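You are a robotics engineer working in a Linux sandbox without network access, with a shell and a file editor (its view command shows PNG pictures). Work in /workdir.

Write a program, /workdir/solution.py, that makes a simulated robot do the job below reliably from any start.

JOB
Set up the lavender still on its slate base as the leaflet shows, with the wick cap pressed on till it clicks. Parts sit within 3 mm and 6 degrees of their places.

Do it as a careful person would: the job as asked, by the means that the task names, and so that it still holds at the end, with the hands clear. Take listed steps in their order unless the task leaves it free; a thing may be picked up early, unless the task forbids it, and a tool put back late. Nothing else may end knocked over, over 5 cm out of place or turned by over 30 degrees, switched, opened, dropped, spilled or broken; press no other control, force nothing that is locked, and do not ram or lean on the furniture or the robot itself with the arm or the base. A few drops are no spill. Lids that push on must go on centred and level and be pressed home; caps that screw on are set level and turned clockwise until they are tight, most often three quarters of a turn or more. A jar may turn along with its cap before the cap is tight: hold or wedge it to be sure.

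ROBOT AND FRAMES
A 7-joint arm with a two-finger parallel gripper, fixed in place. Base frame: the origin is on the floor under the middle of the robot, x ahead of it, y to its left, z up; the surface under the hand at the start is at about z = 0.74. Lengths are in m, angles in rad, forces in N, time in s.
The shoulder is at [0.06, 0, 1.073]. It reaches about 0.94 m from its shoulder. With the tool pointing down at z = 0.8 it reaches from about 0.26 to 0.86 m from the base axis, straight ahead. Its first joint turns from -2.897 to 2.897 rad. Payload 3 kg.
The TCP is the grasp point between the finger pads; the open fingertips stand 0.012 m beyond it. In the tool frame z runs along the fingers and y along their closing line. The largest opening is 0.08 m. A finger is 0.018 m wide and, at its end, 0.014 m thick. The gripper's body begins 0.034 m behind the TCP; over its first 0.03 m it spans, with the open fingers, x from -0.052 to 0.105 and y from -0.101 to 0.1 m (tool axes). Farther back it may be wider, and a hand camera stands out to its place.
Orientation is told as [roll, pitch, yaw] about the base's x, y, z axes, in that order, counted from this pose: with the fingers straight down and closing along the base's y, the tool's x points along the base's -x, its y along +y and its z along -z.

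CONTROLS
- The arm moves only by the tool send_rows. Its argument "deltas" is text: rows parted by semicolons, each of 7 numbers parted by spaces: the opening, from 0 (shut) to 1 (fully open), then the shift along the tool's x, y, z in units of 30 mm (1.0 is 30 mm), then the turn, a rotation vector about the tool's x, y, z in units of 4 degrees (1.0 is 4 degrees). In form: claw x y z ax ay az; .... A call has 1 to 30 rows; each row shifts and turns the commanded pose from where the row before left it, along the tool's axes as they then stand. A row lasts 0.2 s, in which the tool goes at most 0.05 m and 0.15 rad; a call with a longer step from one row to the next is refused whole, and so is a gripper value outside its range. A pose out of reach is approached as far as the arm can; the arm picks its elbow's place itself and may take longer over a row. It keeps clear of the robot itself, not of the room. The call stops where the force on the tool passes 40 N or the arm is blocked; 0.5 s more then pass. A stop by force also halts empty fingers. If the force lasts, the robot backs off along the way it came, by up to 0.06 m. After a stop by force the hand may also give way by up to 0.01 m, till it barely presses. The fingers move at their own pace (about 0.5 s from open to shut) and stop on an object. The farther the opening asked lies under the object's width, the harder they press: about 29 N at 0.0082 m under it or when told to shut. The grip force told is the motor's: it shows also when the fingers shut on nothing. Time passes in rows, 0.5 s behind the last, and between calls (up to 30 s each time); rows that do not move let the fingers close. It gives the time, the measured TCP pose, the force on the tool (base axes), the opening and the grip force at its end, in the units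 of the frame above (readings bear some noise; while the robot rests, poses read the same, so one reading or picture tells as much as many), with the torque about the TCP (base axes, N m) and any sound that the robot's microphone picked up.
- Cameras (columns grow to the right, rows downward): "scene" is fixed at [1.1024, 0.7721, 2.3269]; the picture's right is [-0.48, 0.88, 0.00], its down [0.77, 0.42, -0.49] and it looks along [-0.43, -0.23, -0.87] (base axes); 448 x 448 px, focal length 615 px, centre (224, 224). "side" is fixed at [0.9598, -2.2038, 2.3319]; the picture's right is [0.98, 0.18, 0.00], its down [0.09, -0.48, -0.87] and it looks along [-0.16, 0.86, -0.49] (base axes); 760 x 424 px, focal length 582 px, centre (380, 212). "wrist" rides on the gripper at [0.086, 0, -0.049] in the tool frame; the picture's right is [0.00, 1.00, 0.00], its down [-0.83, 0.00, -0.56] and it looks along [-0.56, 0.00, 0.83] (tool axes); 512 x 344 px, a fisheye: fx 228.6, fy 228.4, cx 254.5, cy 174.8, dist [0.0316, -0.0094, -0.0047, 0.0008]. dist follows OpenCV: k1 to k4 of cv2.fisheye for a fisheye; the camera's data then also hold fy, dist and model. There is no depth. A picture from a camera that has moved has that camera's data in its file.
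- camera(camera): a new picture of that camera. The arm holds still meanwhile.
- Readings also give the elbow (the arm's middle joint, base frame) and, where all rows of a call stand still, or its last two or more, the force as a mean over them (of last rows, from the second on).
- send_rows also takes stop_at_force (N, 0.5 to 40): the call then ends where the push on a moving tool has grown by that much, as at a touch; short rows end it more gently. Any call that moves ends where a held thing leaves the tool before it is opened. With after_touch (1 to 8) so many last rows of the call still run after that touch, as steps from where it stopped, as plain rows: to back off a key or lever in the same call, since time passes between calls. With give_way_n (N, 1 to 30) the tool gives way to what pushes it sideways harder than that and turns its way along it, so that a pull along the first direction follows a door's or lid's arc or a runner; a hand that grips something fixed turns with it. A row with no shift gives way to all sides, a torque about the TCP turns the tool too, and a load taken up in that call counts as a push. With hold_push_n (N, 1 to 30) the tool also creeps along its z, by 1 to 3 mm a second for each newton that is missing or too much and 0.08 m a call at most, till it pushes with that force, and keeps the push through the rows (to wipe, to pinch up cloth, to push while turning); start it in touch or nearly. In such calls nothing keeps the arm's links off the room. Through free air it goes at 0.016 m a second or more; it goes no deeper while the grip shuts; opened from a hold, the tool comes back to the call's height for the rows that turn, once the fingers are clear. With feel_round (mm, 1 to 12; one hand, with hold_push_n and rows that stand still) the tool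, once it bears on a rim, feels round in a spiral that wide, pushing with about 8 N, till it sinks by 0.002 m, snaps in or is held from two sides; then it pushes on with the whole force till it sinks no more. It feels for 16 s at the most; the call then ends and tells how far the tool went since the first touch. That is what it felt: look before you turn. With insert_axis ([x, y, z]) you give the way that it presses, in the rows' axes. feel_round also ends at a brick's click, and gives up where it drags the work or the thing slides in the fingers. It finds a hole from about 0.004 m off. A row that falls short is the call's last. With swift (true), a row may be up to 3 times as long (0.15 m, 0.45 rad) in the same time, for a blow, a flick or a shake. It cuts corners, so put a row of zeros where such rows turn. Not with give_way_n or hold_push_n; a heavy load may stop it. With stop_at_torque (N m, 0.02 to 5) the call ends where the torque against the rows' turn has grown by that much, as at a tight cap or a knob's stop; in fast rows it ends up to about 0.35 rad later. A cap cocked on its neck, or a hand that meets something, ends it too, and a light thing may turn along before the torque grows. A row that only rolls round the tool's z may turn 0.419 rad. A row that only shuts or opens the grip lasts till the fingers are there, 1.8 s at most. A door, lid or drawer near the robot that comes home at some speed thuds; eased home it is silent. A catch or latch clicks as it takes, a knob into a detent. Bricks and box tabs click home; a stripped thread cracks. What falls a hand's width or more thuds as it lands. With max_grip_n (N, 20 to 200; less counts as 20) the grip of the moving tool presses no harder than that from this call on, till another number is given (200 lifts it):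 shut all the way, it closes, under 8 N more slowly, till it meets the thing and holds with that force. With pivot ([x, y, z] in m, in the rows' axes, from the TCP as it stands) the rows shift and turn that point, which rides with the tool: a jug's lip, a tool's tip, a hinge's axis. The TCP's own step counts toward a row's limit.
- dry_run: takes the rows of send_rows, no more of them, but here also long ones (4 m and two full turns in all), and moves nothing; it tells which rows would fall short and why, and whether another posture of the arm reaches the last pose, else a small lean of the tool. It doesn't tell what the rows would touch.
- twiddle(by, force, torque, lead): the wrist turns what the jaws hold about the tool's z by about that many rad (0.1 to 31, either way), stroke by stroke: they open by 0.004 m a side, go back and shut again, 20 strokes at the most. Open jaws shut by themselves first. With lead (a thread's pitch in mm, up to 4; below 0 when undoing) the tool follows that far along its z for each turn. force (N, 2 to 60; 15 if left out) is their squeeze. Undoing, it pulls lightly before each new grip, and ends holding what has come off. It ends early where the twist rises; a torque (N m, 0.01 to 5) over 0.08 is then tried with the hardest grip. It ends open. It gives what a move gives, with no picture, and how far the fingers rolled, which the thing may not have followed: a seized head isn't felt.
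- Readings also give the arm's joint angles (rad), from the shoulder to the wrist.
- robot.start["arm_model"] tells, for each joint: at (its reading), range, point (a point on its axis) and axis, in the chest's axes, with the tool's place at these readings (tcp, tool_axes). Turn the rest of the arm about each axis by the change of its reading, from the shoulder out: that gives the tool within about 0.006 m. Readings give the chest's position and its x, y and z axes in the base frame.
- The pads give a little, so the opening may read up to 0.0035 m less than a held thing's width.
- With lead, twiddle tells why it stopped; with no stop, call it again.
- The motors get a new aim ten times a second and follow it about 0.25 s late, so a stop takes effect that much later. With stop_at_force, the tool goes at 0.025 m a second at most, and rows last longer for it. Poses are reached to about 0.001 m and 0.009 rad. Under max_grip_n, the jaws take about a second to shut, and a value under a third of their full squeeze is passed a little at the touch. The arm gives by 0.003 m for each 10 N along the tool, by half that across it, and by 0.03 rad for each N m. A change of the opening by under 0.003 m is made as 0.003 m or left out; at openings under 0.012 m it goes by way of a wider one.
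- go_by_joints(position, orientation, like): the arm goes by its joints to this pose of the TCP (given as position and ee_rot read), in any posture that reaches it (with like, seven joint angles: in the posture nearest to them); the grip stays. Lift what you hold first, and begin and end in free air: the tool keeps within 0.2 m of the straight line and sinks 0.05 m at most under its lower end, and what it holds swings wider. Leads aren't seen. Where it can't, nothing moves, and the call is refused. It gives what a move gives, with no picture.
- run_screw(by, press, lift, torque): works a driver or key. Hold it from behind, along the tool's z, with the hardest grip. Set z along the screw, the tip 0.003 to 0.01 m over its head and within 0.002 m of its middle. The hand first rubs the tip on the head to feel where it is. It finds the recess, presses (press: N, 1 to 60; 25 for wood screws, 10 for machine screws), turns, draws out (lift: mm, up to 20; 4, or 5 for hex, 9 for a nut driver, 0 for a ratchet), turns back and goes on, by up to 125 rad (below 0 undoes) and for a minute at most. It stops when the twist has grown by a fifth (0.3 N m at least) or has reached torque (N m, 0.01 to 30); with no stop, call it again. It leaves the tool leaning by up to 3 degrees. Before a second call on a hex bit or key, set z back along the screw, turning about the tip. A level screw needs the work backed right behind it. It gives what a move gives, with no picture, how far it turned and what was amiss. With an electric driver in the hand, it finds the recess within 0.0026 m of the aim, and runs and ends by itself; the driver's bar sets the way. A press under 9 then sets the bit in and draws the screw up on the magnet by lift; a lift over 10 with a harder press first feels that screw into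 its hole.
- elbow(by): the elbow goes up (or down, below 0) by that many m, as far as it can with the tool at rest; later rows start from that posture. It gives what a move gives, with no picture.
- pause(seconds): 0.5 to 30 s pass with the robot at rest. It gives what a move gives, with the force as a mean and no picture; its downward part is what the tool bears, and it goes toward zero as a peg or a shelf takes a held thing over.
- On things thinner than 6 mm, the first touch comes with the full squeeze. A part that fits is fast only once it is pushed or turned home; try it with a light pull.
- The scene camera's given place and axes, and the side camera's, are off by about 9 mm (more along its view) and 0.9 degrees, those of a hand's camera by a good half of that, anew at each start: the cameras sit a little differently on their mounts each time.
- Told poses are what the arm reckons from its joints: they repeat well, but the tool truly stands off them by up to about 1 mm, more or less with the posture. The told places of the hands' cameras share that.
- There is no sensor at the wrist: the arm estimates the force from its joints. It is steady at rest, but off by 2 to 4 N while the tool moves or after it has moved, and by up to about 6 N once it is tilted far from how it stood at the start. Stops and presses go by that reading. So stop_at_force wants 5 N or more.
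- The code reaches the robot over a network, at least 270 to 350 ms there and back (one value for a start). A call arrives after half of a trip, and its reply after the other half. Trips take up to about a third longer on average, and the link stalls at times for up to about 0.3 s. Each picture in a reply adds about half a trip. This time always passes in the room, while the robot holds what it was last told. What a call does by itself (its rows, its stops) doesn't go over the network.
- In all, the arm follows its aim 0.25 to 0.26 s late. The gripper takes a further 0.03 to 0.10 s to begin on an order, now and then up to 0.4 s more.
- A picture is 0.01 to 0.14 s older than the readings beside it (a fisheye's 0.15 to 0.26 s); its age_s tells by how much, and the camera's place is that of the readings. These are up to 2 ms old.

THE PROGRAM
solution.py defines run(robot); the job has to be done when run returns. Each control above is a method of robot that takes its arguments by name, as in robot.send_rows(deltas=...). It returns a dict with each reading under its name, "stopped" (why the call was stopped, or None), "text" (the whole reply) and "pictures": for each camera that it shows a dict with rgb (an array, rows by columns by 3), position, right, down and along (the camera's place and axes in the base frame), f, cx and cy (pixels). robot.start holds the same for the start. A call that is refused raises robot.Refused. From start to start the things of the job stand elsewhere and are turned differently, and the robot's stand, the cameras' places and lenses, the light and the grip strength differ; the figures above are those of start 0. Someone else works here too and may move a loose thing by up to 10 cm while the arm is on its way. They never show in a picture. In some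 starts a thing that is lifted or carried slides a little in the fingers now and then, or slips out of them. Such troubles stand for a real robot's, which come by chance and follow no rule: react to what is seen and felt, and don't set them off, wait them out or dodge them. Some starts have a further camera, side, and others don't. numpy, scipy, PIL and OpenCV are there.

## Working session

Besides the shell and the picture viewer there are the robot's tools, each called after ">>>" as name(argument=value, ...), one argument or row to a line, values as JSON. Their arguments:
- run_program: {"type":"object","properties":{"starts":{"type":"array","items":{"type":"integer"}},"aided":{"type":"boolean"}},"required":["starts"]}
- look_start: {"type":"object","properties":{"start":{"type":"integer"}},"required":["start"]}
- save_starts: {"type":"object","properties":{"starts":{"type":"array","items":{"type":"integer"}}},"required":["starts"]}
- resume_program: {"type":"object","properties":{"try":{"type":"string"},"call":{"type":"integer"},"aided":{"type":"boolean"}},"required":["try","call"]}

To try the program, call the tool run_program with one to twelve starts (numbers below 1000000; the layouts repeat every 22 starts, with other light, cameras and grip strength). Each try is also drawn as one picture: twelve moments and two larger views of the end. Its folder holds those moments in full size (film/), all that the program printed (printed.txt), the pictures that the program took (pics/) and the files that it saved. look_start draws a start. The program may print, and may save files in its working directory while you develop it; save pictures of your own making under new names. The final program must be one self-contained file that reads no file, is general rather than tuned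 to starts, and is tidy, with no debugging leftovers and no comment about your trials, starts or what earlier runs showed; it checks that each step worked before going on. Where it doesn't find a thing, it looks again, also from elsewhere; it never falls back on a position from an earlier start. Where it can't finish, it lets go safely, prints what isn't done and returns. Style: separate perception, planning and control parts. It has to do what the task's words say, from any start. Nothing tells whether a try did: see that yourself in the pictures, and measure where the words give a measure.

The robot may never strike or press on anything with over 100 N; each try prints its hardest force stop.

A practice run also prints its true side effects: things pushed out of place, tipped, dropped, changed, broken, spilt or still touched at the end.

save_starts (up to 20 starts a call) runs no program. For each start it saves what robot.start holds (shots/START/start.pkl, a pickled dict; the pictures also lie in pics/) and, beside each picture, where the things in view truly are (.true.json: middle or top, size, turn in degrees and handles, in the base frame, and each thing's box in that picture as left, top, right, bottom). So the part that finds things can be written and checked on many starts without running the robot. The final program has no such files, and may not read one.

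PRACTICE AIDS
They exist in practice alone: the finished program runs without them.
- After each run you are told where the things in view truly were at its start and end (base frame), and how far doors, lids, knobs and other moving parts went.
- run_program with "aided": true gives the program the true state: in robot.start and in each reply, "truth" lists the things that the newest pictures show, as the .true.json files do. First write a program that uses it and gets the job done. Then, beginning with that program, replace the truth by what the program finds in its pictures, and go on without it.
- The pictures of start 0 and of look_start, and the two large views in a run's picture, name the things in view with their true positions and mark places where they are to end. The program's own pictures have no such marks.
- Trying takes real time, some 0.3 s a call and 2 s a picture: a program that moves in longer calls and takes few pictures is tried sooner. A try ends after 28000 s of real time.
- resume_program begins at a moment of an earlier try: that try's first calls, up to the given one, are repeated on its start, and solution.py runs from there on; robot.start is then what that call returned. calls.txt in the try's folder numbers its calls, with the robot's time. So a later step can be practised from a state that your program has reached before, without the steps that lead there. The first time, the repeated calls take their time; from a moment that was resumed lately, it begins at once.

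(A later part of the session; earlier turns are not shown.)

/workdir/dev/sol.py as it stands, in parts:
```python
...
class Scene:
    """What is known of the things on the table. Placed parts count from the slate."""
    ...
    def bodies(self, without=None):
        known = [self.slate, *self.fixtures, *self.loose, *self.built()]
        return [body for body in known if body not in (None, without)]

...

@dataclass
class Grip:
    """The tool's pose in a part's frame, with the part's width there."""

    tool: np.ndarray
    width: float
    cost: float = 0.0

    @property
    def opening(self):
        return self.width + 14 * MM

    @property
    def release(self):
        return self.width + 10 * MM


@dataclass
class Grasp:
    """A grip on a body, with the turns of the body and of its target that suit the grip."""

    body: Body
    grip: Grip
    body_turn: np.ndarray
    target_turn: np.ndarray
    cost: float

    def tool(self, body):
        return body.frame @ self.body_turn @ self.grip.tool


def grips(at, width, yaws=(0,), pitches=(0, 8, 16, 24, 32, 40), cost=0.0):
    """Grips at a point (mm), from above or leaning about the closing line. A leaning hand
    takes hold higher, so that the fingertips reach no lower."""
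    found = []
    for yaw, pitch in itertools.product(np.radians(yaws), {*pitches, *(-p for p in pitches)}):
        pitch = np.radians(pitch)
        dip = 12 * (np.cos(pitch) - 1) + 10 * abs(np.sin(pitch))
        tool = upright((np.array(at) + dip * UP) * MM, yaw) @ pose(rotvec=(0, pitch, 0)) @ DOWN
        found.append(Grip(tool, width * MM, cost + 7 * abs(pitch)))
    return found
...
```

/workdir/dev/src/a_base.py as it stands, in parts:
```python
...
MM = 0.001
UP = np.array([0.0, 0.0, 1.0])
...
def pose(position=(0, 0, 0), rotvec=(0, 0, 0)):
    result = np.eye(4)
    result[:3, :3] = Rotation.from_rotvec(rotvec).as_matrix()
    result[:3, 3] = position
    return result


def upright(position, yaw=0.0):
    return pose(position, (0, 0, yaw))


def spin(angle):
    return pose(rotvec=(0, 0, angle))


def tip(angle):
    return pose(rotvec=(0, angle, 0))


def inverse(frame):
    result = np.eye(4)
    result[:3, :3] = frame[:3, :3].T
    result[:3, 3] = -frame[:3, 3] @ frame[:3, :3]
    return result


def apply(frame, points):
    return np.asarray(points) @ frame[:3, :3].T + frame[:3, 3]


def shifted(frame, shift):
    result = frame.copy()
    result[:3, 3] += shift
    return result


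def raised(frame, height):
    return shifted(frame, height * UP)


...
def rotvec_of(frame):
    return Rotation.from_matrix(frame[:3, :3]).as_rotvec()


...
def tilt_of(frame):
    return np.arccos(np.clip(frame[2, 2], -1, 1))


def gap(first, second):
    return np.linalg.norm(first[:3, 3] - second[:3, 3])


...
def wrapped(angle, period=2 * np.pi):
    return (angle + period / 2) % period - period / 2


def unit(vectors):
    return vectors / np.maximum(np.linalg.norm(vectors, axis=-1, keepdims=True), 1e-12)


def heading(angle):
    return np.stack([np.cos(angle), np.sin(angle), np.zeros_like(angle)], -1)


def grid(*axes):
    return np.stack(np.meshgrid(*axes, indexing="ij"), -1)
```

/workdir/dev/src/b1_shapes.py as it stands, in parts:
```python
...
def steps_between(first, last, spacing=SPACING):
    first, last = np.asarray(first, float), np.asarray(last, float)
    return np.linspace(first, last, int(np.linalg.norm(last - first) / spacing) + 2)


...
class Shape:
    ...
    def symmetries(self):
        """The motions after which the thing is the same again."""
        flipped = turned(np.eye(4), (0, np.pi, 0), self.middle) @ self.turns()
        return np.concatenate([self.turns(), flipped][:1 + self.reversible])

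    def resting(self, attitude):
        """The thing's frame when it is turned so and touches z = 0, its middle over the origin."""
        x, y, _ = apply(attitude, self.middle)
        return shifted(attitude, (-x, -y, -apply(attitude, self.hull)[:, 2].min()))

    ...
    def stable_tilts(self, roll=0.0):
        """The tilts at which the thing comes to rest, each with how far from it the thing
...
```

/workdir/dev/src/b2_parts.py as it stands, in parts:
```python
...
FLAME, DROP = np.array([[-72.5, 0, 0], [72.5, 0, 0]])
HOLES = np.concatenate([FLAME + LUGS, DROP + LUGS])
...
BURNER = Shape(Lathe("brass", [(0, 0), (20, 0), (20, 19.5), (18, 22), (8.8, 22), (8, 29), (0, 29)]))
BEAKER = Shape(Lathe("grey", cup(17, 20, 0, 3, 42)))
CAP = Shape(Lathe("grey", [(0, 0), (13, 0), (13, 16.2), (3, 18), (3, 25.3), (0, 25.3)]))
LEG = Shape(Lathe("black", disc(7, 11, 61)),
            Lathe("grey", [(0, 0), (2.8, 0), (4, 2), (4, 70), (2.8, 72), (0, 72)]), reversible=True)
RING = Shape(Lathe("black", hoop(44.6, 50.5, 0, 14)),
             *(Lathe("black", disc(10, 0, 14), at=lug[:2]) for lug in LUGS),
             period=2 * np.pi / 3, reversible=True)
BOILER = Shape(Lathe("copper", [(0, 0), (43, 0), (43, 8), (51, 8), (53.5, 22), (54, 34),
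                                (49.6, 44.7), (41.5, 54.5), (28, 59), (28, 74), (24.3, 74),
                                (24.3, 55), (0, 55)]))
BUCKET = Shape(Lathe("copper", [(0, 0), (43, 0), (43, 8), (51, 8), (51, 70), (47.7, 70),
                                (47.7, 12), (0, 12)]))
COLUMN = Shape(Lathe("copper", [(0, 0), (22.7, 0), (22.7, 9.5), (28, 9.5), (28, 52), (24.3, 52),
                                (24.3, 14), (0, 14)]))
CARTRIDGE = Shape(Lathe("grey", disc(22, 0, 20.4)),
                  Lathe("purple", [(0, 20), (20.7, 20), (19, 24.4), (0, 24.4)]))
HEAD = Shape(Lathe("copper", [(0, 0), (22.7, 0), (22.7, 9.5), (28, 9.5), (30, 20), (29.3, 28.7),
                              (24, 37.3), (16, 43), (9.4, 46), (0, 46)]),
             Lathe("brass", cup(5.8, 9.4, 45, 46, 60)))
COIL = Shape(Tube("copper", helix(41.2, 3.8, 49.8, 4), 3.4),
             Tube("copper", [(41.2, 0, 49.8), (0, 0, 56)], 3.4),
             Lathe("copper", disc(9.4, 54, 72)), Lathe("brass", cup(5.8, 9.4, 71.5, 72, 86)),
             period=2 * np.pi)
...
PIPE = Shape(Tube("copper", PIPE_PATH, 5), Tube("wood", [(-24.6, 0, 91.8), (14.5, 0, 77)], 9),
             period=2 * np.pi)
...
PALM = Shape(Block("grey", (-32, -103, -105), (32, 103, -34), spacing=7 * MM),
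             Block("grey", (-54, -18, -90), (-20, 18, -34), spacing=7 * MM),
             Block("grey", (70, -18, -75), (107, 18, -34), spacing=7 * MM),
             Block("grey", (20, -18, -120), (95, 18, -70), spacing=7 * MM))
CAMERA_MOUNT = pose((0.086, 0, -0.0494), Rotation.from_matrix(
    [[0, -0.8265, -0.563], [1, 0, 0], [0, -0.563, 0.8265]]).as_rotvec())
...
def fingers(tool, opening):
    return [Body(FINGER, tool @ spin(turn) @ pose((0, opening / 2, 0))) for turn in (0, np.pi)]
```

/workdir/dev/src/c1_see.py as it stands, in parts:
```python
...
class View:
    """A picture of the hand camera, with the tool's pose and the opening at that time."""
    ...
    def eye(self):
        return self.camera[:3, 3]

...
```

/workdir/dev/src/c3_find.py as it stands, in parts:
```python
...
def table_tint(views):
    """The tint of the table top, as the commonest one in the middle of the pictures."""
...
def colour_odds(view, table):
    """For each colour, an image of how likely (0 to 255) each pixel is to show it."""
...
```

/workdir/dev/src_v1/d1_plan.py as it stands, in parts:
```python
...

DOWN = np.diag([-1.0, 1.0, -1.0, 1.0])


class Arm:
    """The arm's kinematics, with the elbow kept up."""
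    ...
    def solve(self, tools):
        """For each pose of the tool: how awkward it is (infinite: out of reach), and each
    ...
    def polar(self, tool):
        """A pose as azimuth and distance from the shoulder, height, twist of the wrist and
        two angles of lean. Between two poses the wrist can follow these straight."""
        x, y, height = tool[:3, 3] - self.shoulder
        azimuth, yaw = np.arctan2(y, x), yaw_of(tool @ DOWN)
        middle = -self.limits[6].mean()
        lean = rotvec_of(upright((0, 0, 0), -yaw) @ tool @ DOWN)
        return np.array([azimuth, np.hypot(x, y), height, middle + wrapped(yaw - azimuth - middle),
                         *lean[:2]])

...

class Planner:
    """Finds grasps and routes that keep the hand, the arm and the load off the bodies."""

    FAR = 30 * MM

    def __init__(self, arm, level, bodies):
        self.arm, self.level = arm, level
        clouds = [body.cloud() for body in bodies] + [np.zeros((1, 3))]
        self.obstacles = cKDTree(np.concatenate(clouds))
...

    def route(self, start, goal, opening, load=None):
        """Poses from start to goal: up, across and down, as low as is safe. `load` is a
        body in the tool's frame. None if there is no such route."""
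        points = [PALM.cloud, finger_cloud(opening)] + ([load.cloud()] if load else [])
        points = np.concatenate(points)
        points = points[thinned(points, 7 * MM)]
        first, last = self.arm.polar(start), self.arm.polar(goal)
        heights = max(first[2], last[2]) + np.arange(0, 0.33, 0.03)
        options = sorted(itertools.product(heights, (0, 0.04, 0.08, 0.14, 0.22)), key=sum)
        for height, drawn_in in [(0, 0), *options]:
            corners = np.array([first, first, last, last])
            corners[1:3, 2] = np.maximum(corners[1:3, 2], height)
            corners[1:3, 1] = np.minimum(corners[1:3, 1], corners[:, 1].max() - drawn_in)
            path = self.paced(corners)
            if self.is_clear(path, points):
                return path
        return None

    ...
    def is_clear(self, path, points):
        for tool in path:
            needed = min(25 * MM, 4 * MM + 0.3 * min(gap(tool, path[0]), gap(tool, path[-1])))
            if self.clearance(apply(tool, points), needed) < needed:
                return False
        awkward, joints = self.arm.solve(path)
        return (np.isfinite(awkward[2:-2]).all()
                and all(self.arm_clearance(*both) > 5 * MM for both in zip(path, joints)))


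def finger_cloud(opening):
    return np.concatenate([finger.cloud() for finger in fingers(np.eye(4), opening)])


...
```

```bash
cd /workdir/dev/src; python3 - <<'EOF'
s=open('d1_plan.py').read()
a=s.index('class Planner:');b=s.index('    def route(self')
s=s[:a]+'''@dataclass
class Grip:
    """The tool's pose in a part's frame, the part's width there, and the way (tool axes)
    by which the open hand leaves it."""

    tool: np.ndarray
    width: float
    way: np.ndarray
    cost: float = 0.0

    @property
    def opening(self):
        return self.width + 14 * MM

    def backed_off(self, tool, distance=LOOK_HEIGHT):
        return tool @ pose(distance * self.way)


@dataclass
class Transfer:
    """A body, a grip on it and the frame to bring it to. `turn` is the one of the body's
    symmetries that suits the grip."""

    body: Body
    turn: np.ndarray
    grip: Grip
    target: np.ndarray
    cost: float

    def tool(self, body):
        return body.frame @ self.turn @ self.grip.tool


class Planner:
    """Finds grips and routes that keep the hand, the arm and the load off the bodies."""

    FAR = 30 * MM

    def __init__(self, arm, level, bodies):
        self.arm, self.level = arm, level
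        clouds = [body.cloud() for body in bodies] + [np.zeros((1, 3))]
        self.obstacles = cKDTree(np.concatenate(clouds))

    def clearance(self, points, within=FAR):
        """The table's top is known more exactly than the bodies, so it may be closer."""
        nearest = self.obstacles.query(points, distance_upper_bound=within)[0].min()
        return min(nearest, points[:, 2].min() - self.level + 1.5 * MM, within)

    def arm_clearance(self, tool, joints):
        """The forearm and the wrist count as chains of balls; they bulge to the left."""
        points, axes = joints[:, :3], joints[:, 3:]
        wrist, left = points[5], axes[5]
        waist = wrist - 0.2 * axes[4]
        chains = [(points[3], waist, 62 * MM), (waist + 0.03 * left, wrist + 0.08 * left, 45 * MM),
                  (wrist - 0.01 * left, wrist + 0.07 * left, 50 * MM), (wrist, points[6], 52 * MM),
                  (points[6] - 0.03 * axes[6], apply(tool, (0, 0, -0.14)), 46 * MM)]
        return min(self.clearance(steps_between(first, second, 20 * MM), radius + self.FAR) - radius
                   for first, second, radius in chains)

    def lean_costs(self, tools):
        """A quick first judgement of poses by how the hand leans."""
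        lean = np.arccos(np.clip(-tools[..., 2, 2], -1, 1))
        lowest = (tools[..., 2, :3] @ PALM.hull.T).min(-1) + tools[..., 2, 3]
        return np.where((lean < 1.35) & (lowest > self.level + 3.5 * MM),
                        3.5 * lean + 2 * np.abs(tools[..., 2, 1]), np.inf)

    def stance_costs(self, tools, grip, costs, limit):
        """Adds to these costs what it takes to reach each pose and to stand there."""
        costs = np.where(costs < limit, costs, np.inf)
        hopeful = np.flatnonzero(np.isfinite(costs))
        if not len(hopeful):
            return costs
        awkward, joints = self.arm.solve(tools[hopeful])
        costs[hopeful] += np.maximum(awkward, self.arm.solve(grip.backed_off(tools[hopeful]))[0])
        sweep = np.array([0, 20 * MM, 40 * MM])[:, None, None] * grip.way
        tips = (finger_cloud(grip.opening) + sweep).reshape(-1, 3)
        least, ample = np.array([[2.4, 5, 5], [8, 20, 30]]) * MM
        for index, posture in zip(hopeful, joints):
            if costs[index] < limit:
                tool = tools[index]
                gaps = np.array([self.clearance(apply(tool, tips), 10 * MM),
                                 self.clearance(apply(tool, PALM.cloud)),
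                                 self.arm_clearance(tool, posture)])
                tight = np.maximum((ample - gaps) / (ample - least), 0)
                costs[index] += np.inf if tight.max() > 1 else (tight ** 2) @ [0.7, 1.5, 1.0]
        return np.where(costs < limit, costs, np.inf)

    def transfer(self, body, grips, targets, target_costs=0.0):
        """The best way to bring the body to one of these frames. None if there is none."""
        turns, holds = body.shape.symmetries(), np.array([grip.tool for grip in grips])[:, None]
        takes, sets = body.frame @ turns @ holds, targets @ holds
        take_costs = self.lean_costs(takes) + [[grip.cost] for grip in grips]
        set_costs = self.lean_costs(sets) + target_costs
        bounds = take_costs.min(1) + set_costs.min(1)
        best, least = None, np.inf
        for index in np.argsort(bounds):
            if bounds[index] >= least:
                break
            grip = grips[index]
            taking = self.stance_costs(takes[index], grip, take_costs[index],
                                       least - set_costs[index].min())
            if np.isinf(taking.min()):
                continue
            setting = self.stance_costs(sets[index], grip, set_costs[index], least - taking.min())
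            first, last = (np.array([self.arm.polar(tool)[3] if np.isfinite(cost) else 0
                                     for tool, cost in zip(tools[index], costs)])
                           for tools, costs in ((takes, taking), (sets, setting)))
            costs = taking[:, None] + setting + 0.05 * abs(first[:, None] - last) + 0.02 * abs(last)
            if costs.min() < least:
                least = costs.min()
                take, target = np.unravel_index(costs.argmin(), costs.shape)
                best = Transfer(body, turns[take], grip, targets[target], least)
        return best

    def free_spots(self, ground, room, count=6):
        """Spots within these corners of the table that have this room round them."""
        spots = grid(*[np.arange(-0.2, 1, 0.02)] * 2).reshape(-1, 2)
        spots = spots[Delaunay(0.85 * ground + 0.15 * ground.mean(0)).find_simplex(spots) >= 0]
        rooms = cKDTree(self.obstacles.data[:, :2]).query(spots)[0]
        merits = np.minimum(rooms, room + 0.08) - 0.15 * abs(np.linalg.norm(spots, axis=1) - 0.62)
        chosen = []
        for index in np.argsort(-merits):
            if rooms[index] > room and all(np.linalg.norm(spots[index] - at) > 0.08 for at in chosen):
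                chosen.append(spots[index])
        return [np.array([*spot, self.level]) for spot in chosen[:count]]

'''+s[b:]
s=s.replace('''DOWN = np.diag([-1.0, 1.0, -1.0, 1.0])
''','''DOWN = np.diag([-1.0, 1.0, -1.0, 1.0])
LOOK_HEIGHT = 60 * MM
''')
s=s.replace('''        return (np.isfinite(awkward[2:-2]).all()
                and all(self.arm_clearance(*both) > 5 * MM for both in zip(path, joints)))''','''        reachable = np.isfinite(awkward)
        return (reachable[reachable.argmax() + 2:-2].all() and reachable[-3:].any()
                and all(self.arm_clearance(*both) > 5 * MM for both in zip(path, joints)))''')
s=s.replace("lean = rotvec_of(upright((0, 0, 0), -yaw) @ tool @ DOWN)","lean = rotvec_of(spin(-yaw) @ tool @ DOWN)")
s=s.replace("return np.array([azimuth, np.hypot(x, y), height, middle + wrapped(yaw - azimuth - middle),\n                         *lean[:2]])","twist = middle + wrapped(yaw - azimuth - middle)\n        return np.array([azimuth, np.hypot(x, y), height, twist, *lean[:2]])")
open('d1_plan.py','w').write(s)
EOF
cat > d2_parts.py <<'EOF'


def upward(tool):
    """The direction between the open fingers that is nearest to the part's axis."""
    return unit(tool[2, :3] * [1, 0, 1])


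def top_grips(at, width, yaws=(0,), cost=0.0):
    """Grips at a point (mm), from above or leaning about the closing line. A leaning hand
    takes hold higher, so that the fingertips reach no lower."""
    grips = []
    for yaw, pitch in itertools.product(np.radians(yaws), np.radians(range(-40, 41, 8))):
        dip = 12 * (np.cos(pitch) - 1) + 10 * abs(np.sin(pitch))
        tool = upright((np.array(at) + dip * UP) * MM, yaw) @ tip(pitch) @ DOWN
        grips.append(Grip(tool, width * MM, upward(tool), cost))
    return grips


def wall_grips(radius, height, width, angles):
    return [grip for angle in angles
            for grip in top_grips(radius * heading(np.radians(angle)) + height * UP, width,
                                  (angle + 90, angle - 90), abs(angle - angles[0]) / 60)]


def pipe_grips():
    """Grips on the slanting stretch of the pipe, rolled round it and leaning along it."""
    along, leans, grips = unit(np.array([145, 0, -55.0])), np.radians(range(-56, 57, 8)), []
    for offset, width in ((0, 18), (-10, 18), (10, 18), (-36, 10), (-46, 10), (38, 10), (56, 10)):
        at = (np.array([-5, 0, 84.4]) + offset * along) * MM
        for roll, pitch, yaw in itertools.product(leans, leans, (0, np.pi)):
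            tool = pose(at, roll * along) @ tip(pitch) @ spin(yaw) @ DOWN
            grips.append(Grip(tool, width * MM, upward(tool), abs(offset) / 35))
    return grips


# Where a part that has fallen over can be held: point (mm), width (mm), yaws of the hand.
SIDE_HOLDS = {
    BURNER: [((0, 0, 12), 40, [0])],
    BEAKER: [((0, 0, 32), 40, [0]), ((0, 0, 12), 40, [0])],
    CAP: [((0, 0, 10), 26, [0])],
    LEG: [((0, 0, 55), 14, [0]), ((0, 0, 44), 14, [0])],
    BOILER: [((0, 0, 68), 56, [0])],
    BUCKET: [((0, 48.9, 63), 4, [0, 180])],
    COLUMN: [((0, 0, 42), 56, [0]), ((0, 0, 20), 56, [0])],
    CARTRIDGE: [((0, 0, 10), 44, [0])],
    HEAD: [((0, 0, 54), 19, [0]), ((0, 0, 23), 60, [0])],
    COIL: [((0, 0, 77), 19, range(0, 360, 30))],
    PIPE: [((72.5, 0, 42), 10, [90, 270]), ((-72.5, 0, 94), 10, [90, 270])],
}


@functools.cache
def side_grips(shape):
    """Grips from all round the closing line at which the hand itself clears the part. The
    pads have to reach well past the part's widest line."""
    grips = []
    for at, width, yaws in SIDE_HOLDS.get(shape, []):
        tips = finger_cloud((width + 14) * MM)
        for yaw, pitch, short in itertools.product(np.radians(yaws), np.radians(range(-180, 180, 5)),
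                                                   (0, 4, 7, 10, 12.5)):
            tool = upright(np.array(at) * MM, yaw) @ tip(pitch) @ pose(short * MM * UP) @ DOWN
            if (12 - short) * abs(np.sin(pitch)) + 9 * abs(np.cos(pitch)) > 4.5 and all(
                    np.isinf(shape.tree.query(apply(tool, cloud), distance_upper_bound=gap_)[0]).all()
                    for cloud, gap_ in ((tips, 2.5 * MM), (PALM.cloud, 6 * MM))):
                grips.append(Grip(tool, width * MM, -UP, short / 12))
    return grips


def parking_frames(body, spots):
    """Frames in which the body can be let go on these spots to settle nearer to upright,
    or at least no further from it; with what each costs."""
    roll = np.arctan2(body.frame[2, 1], -body.frame[2, 0]) * (not body.stands)
    roll = roll * bool(body.shape.period)
    options = []
    for rank, (tilt, margin) in enumerate(body.shape.stable_tilts(roll)):
        if tilt < tilt_of(body.frame) + 0.3:
            options += [(body.shape.resting(tip(tilt + lean) @ spin(roll)), 12 * rank + 9 * abs(lean))
                        for lean in np.radians([0, 10, 20, 30]) if lean < 0.55 * margin]
    frames, costs = zip(*((upright(spot, yaw) @ rest, cost + 0.1 * index)
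                          for index, spot in enumerate(spots) for rest, cost in options
                          for yaw in np.radians(range(0, 360, 20))))
    return np.array(frames), np.array(costs)


@dataclass
class Step:
    """One part of the still: its place in the slate's frame, how deep it sinks in there,
    how it is held, the parts that it rests on, and how far it has to be let fall."""

    name: str
    shape: Shape
    place: np.ndarray
    depth: float
    grips: list
    supports: tuple
    drop: float = 0.0


def leaflet_steps():
    def step(name, shape, spot, height, depth, grips, *supports, drop=0):
        place = pose((spot + height * UP) * MM)
        return Step(name, shape, place, depth * MM, grips, supports, drop * MM)

    legs = [f"leg {number}" for number in range(1, 7)]
    ring_grips = wall_grips(47.2, 15.5, 7, (30, 10, 50))
    coil_grips = [grip for yaw in range(-165, 181, 15)
                  for grip in top_grips((0, 0, 77), 19, (yaw,), max(0, 1.2 - abs(yaw) / 75))]
    return [
        step("burner", BURNER, FLAME, 18, 4, top_grips((0, 0, 19.5), 40)),
        step("beaker", BEAKER, DROP, 18, 4, top_grips((0, 0, 28), 40)),
        step("wick cap", CAP, FLAME, 40, 7, top_grips((0, 0, 15.5), 26), "burner"),
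        *(step(leg, LEG, hole, 7, 11, top_grips((0, 0, 55), 14)) for leg, hole in zip(legs, HOLES)),
        step("flame ring", RING, FLAME, 68, 11, ring_grips, *legs[:3]),
        step("drop ring", RING, DROP, 68, 11, ring_grips, *legs[3:]),
        step("boiler", BOILER, FLAME, 74, 8, top_grips((0, 0, 73.5), 56), "flame ring"),
        step("bucket", BUCKET, DROP, 74, 8, wall_grips(48.9, 60, 4, (0,)), "drop ring"),
        step("column", COLUMN, FLAME, 139, 9, top_grips((0, 0, 40), 56), "boiler"),
        step("coil", COIL, DROP, 86, 58, coil_grips, "bucket"),
        step("cartridge", CARTRIDGE, FLAME, 153, 38, top_grips((0, 0, 24), 44), "column", drop=29),
        step("head", HEAD, FLAME, 182, 9, top_grips((0, 0, 60), 19), "column"),
        step("pipe", PIPE, 0 * UP, 158, 14, pipe_grips(), "head", "coil"),
    ]
EOF
cat > e1_hand.py <<'EOF'


# ======================================================================================
# Control
# ======================================================================================

class Trouble(Exception):
    """Something didn't go as planned. `spot` is where to look, if not under the hand."""

    def __init__(self, what, spot=None):
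        super().__init__(what)
        self.spot = spot


def straight(start, goal, step, turn=0.1):
    """Poses on the straight way from start to goal, at most `step` and `turn` apart."""
    rotvec = rotvec_of(inverse(start) @ goal)
    count = int(max(gap(start, goal) / step, np.linalg.norm(rotvec) / turn)) + 1
    return [shifted(start @ pose(rotvec=share * rotvec), share * (goal - start)[:3, 3])
            for share in np.arange(1, count + 1) / count]


class Hand:
    """Moves the tool and the fingers. Each move counts from the measured pose, so that a
    series of short moves works off what friction leaves over."""

    ROW_SHIFT, ROW_TURN, ROWS, SPAN = 30 * MM, np.radians(4), 30, 80 * MM

    def __init__(self, robot):
        self.robot, self.reading = robot, robot.start
        self.asked, self.held_width = self.width, None

    @property
    def tool(self):
        turn = Rotation.from_euler("xyz", self.reading["ee_rot"]).as_rotvec()
        return pose(self.reading["position"], turn) @ DOWN

    @property
    def width(self):
        return self.reading["gripper_width"]

    def heard(self, *sounds):
        return any(sound in str(self.reading.get("heard")) for sound in sounds)

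    def send(self, steps, openings=None, **options):
        """Sends steps in the tool's own axes. Tells whether they all ran."""
        rows = [[min(opening / self.SPAN, 1), *step[:3, 3] / self.ROW_SHIFT,
                 *rotvec_of(step) / self.ROW_TURN]
                for step, opening in zip(steps, openings or itertools.repeat(self.asked))]
        for first in range(0, len(rows), self.ROWS):
            text = "; ".join(" ".join(f"{value:.5f}" for value in row)
                             for row in rows[first:first + self.ROWS])
            self.reading = self.robot.send_rows(deltas=text, **options)
            dev_call(self, rows, options)  # DEV
            if self.held_width and self.width < 0.5 * self.held_width:
                self.held_width = None
                raise Trouble("a part slipped out of the fingers")
            if self.reading["stopped"]:
                return False
        return True

    def follow(self, path, rests=0, **options):
        poses = [self.tool]
        for goal in path:
            poses += straight(poses[-1], goal, 45 * MM, 0.14)
        steps = [inverse(here) @ there for here, there in zip(poses, poses[1:])]
        return self.send(steps + rests * [np.eye(4)], **options)

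    def travel(self, path):
        if not self.follow(path, rests=2) or gap(self.tool, path[-1]) > 8 * MM:
            raise Trouble("the arm didn't get to where it was sent")

    def withdraw(self, distance=LOOK_HEIGHT, way=UP):
        """Straight away along this direction, slowly at first."""
        start = self.tool
        clear = shifted(start, min(distance, 18 * MM) * way)
        self.follow(straight(start, clear, 5 * MM)
                    + straight(clear, shifted(start, distance * way), 15 * MM), rests=2)

    def approach(self, goal, distances, way=UP):
        """Nears the goal by way of these distances from it. Tells whether it touched nothing."""
        return all(self.follow([shifted(goal, distance * way)], stop_at_force=8)
                   for distance in distances)

    def sink(self, depth):
        """Straight down by this depth at most. Tells whether it touched something."""
        path = straight(self.tool, raised(self.tool, -depth), 3 * MM)
        return not self.follow(path, stop_at_force=6)

    def press(self, force, shift=(0, 0, 0), rows=4, **options):
        """Pushes straight down with this force, while it moves sideways by `shift`."""
        axes = self.tool[:3, :3]
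        self.send(rows * [pose(np.array(shift) @ axes / rows)], hold_push_n=force,
                  insert_axis=(-UP @ axes).tolist(), **options)

    def set_fingers(self, *openings):
        self.held_width = None
        self.send(len(openings) * [np.eye(4)], openings)
        self.asked = openings[-1]

    def grasp(self, width):
        """Shuts, gently at first. Tells whether a thing of this width is in the fingers."""
        self.set_fingers(width + 6 * MM, width + 2 * MM, 0, 0)
        if max(width - 6 * MM, 0.8 * MM) < self.width < width + 3 * MM:
            self.held_width = self.width
        return bool(self.held_width)

    def let_go(self, grip):
        """Opens, gently at first, and leaves the way that the grip allows."""
        self.set_fingers(*[self.width + 3.2 * MM] * 2, grip.opening)
        self.withdraw(way=self.tool[:3, :3] @ grip.way)


class Camera:
    """Takes views with the hand camera."""

    def __init__(self, robot, hand):
        self.robot, self.hand = robot, hand
        self.mount, self.table, self.offsets = CAMERA_MOUNT, None, []

    def look(self):
        """The camera's told pose is finer than the tool's, but stands off it by a fixed shift."""
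        reply = self.robot.camera(camera="wrist")
        picture = reply["pictures"]["wrist"]
        axes = np.array([picture[key] for key in ("right", "down", "along")]).T
        tool = pose(picture["position"], Rotation.from_matrix(axes).as_rotvec())
        tool = tool @ inverse(CAMERA_MOUNT)
        self.offsets.append((self.hand.tool - tool)[:3, 3])
        view = View(picture, shifted(tool, np.median(self.offsets, 0)), self.hand.width, self.mount)
        if self.table is not None:
            view.odds = colour_odds(view, self.table)
        dev_picture(self, view, reply)  # DEV
        return view

    def learn_colours(self, views):
        self.table = table_tint(views)
        for view in views:
            view.odds = colour_odds(view, self.table)

    def remount(self, mount, views):
        self.mount = mount
        for view in views:
            view.camera = view.tool @ mount


class Station:
    """The hand, the camera and what is known of the table, for the parts of the job to share."""

    def __init__(self, robot):
        self.hand, self.arm, self.scene = Hand(robot), Arm(robot.start), Scene(leaflet_steps())
        self.camera = Camera(robot, self.hand)

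    def planner(self, *without):
        return Planner(self.arm, self.scene.level, self.scene.bodies(*without))

    def go(self, goal, load=None):
        path = self.planner().route(self.hand.tool, goal, self.hand.width, load)
        if path is None:
            raise Trouble("there is no clear route")
        self.hand.travel(path)
EOF
cat > g_dev.py <<'EOF'
import pickle as _pickle, sys as _sys, time as _time, resource as _resource  # DEV
DEV = dict(calls=0, pics=0, on=False)  # DEV
def _fmt(v):  # DEV
    if isinstance(v, Body): v = v.frame  # DEV
    if isinstance(v, np.ndarray) and v.shape == (4, 4): return f"{np.round(v[:3, 3] * 1000, 1).tolist()}/{np.round(np.degrees(rotvec_of(v)), 1).tolist()}"  # DEV
    if isinstance(v, np.ndarray): return str(np.round(v * 1000, 1).tolist())  # DEV
    if isinstance(v, float): return f"{v:.3g}"  # DEV
    if isinstance(v, str) and "\n" in v: return " | ".join(l for l in v.split("\n") if not l.startswith(("clock", "position", "ee_rot", "wrist_t", "gripper_", "joint", "elbow", "chest", "contact_f")))  # DEV
    return str(v)  # DEV
def _names(): return {v: k for k, v in globals().items() if isinstance(v, Shape)}  # DEV
def _log(entry, line):  # DEV
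    if not DEV["on"]:  # DEV
        if DEV.get("print"): print(line)  # DEV
        return  # DEV
    with open("log.pkl", "ab") as f: _pickle.dump(entry, f)  # DEV
    with open("log.txt", "a") as f: f.write(line + "\n")  # DEV
def dev_call(hand, rows, options):  # DEV
    r = hand.reading; DEV["calls"] += 1  # DEV
    _log(dict(kind="call", rows=np.array(rows), options=options, reading={k: v for k, v in r.items() if k != "pictures"}),  # DEV
         f"   c{DEV['calls']} t{r['clock']} n{len(rows)} { {k: v for k, v in options.items() if k != 'insert_axis'} or ''} p{r['position']} F{r['contact_force']} w{r['gripper_width']} g{r['gripper_force']} {_fmt(r['text'])}")  # DEV
def dev_picture(camera, view, reply):  # DEV
    f = _sys._getframe(2); tag = f.f_code.co_name; DEV["calls"] += 1; DEV["pics"] += 1  # DEV
    _log(dict(kind="pic", tag=tag, step=DEV.get("step"), picture=reply["pictures"]["wrist"], tool=view.tool, opening=view.opening, truth=reply.get("truth"), mount=camera.mount, table=camera.table),  # DEV
         f"   pic {DEV['pics'] - 1} {tag} {_resource.getrusage(0).ru_maxrss // 1024}MB")  # DEV
def dev_note(kind, **what):  # DEV
    _log(dict(kind=kind, step=DEV.get("step"), **{k: v.frame if isinstance(v, Body) else v for k, v in what.items()}), f"{kind} [{DEV.get('step')}] " + " ".join(f"{k}={_fmt(v)}" for k, v in what.items()))  # DEV
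def dev_scene(scene, kind="scene"):  # DEV
    n = _names(); pack = lambda bodies: [(n[b.shape], b.frame) for b in bodies]  # DEV
    _log(dict(kind=kind, slate=scene.slate and scene.slate.frame, fixtures=pack(scene.fixtures), loose=pack(scene.loose), placed={k: b.frame for k, b in scene.placed.items()}, ground=scene.ground),  # DEV
         kind + f" placed {len(scene.placed)} missing {[s.name for s in scene.missing()]} " + " ".join(f"{n[b.shape]}{np.round(b.middle, 3).tolist()}t{np.degrees(tilt_of(b.frame)):.0f}" for b in scene.loose if not b.stands))  # DEV
EOF
```

```text
(no output)
```

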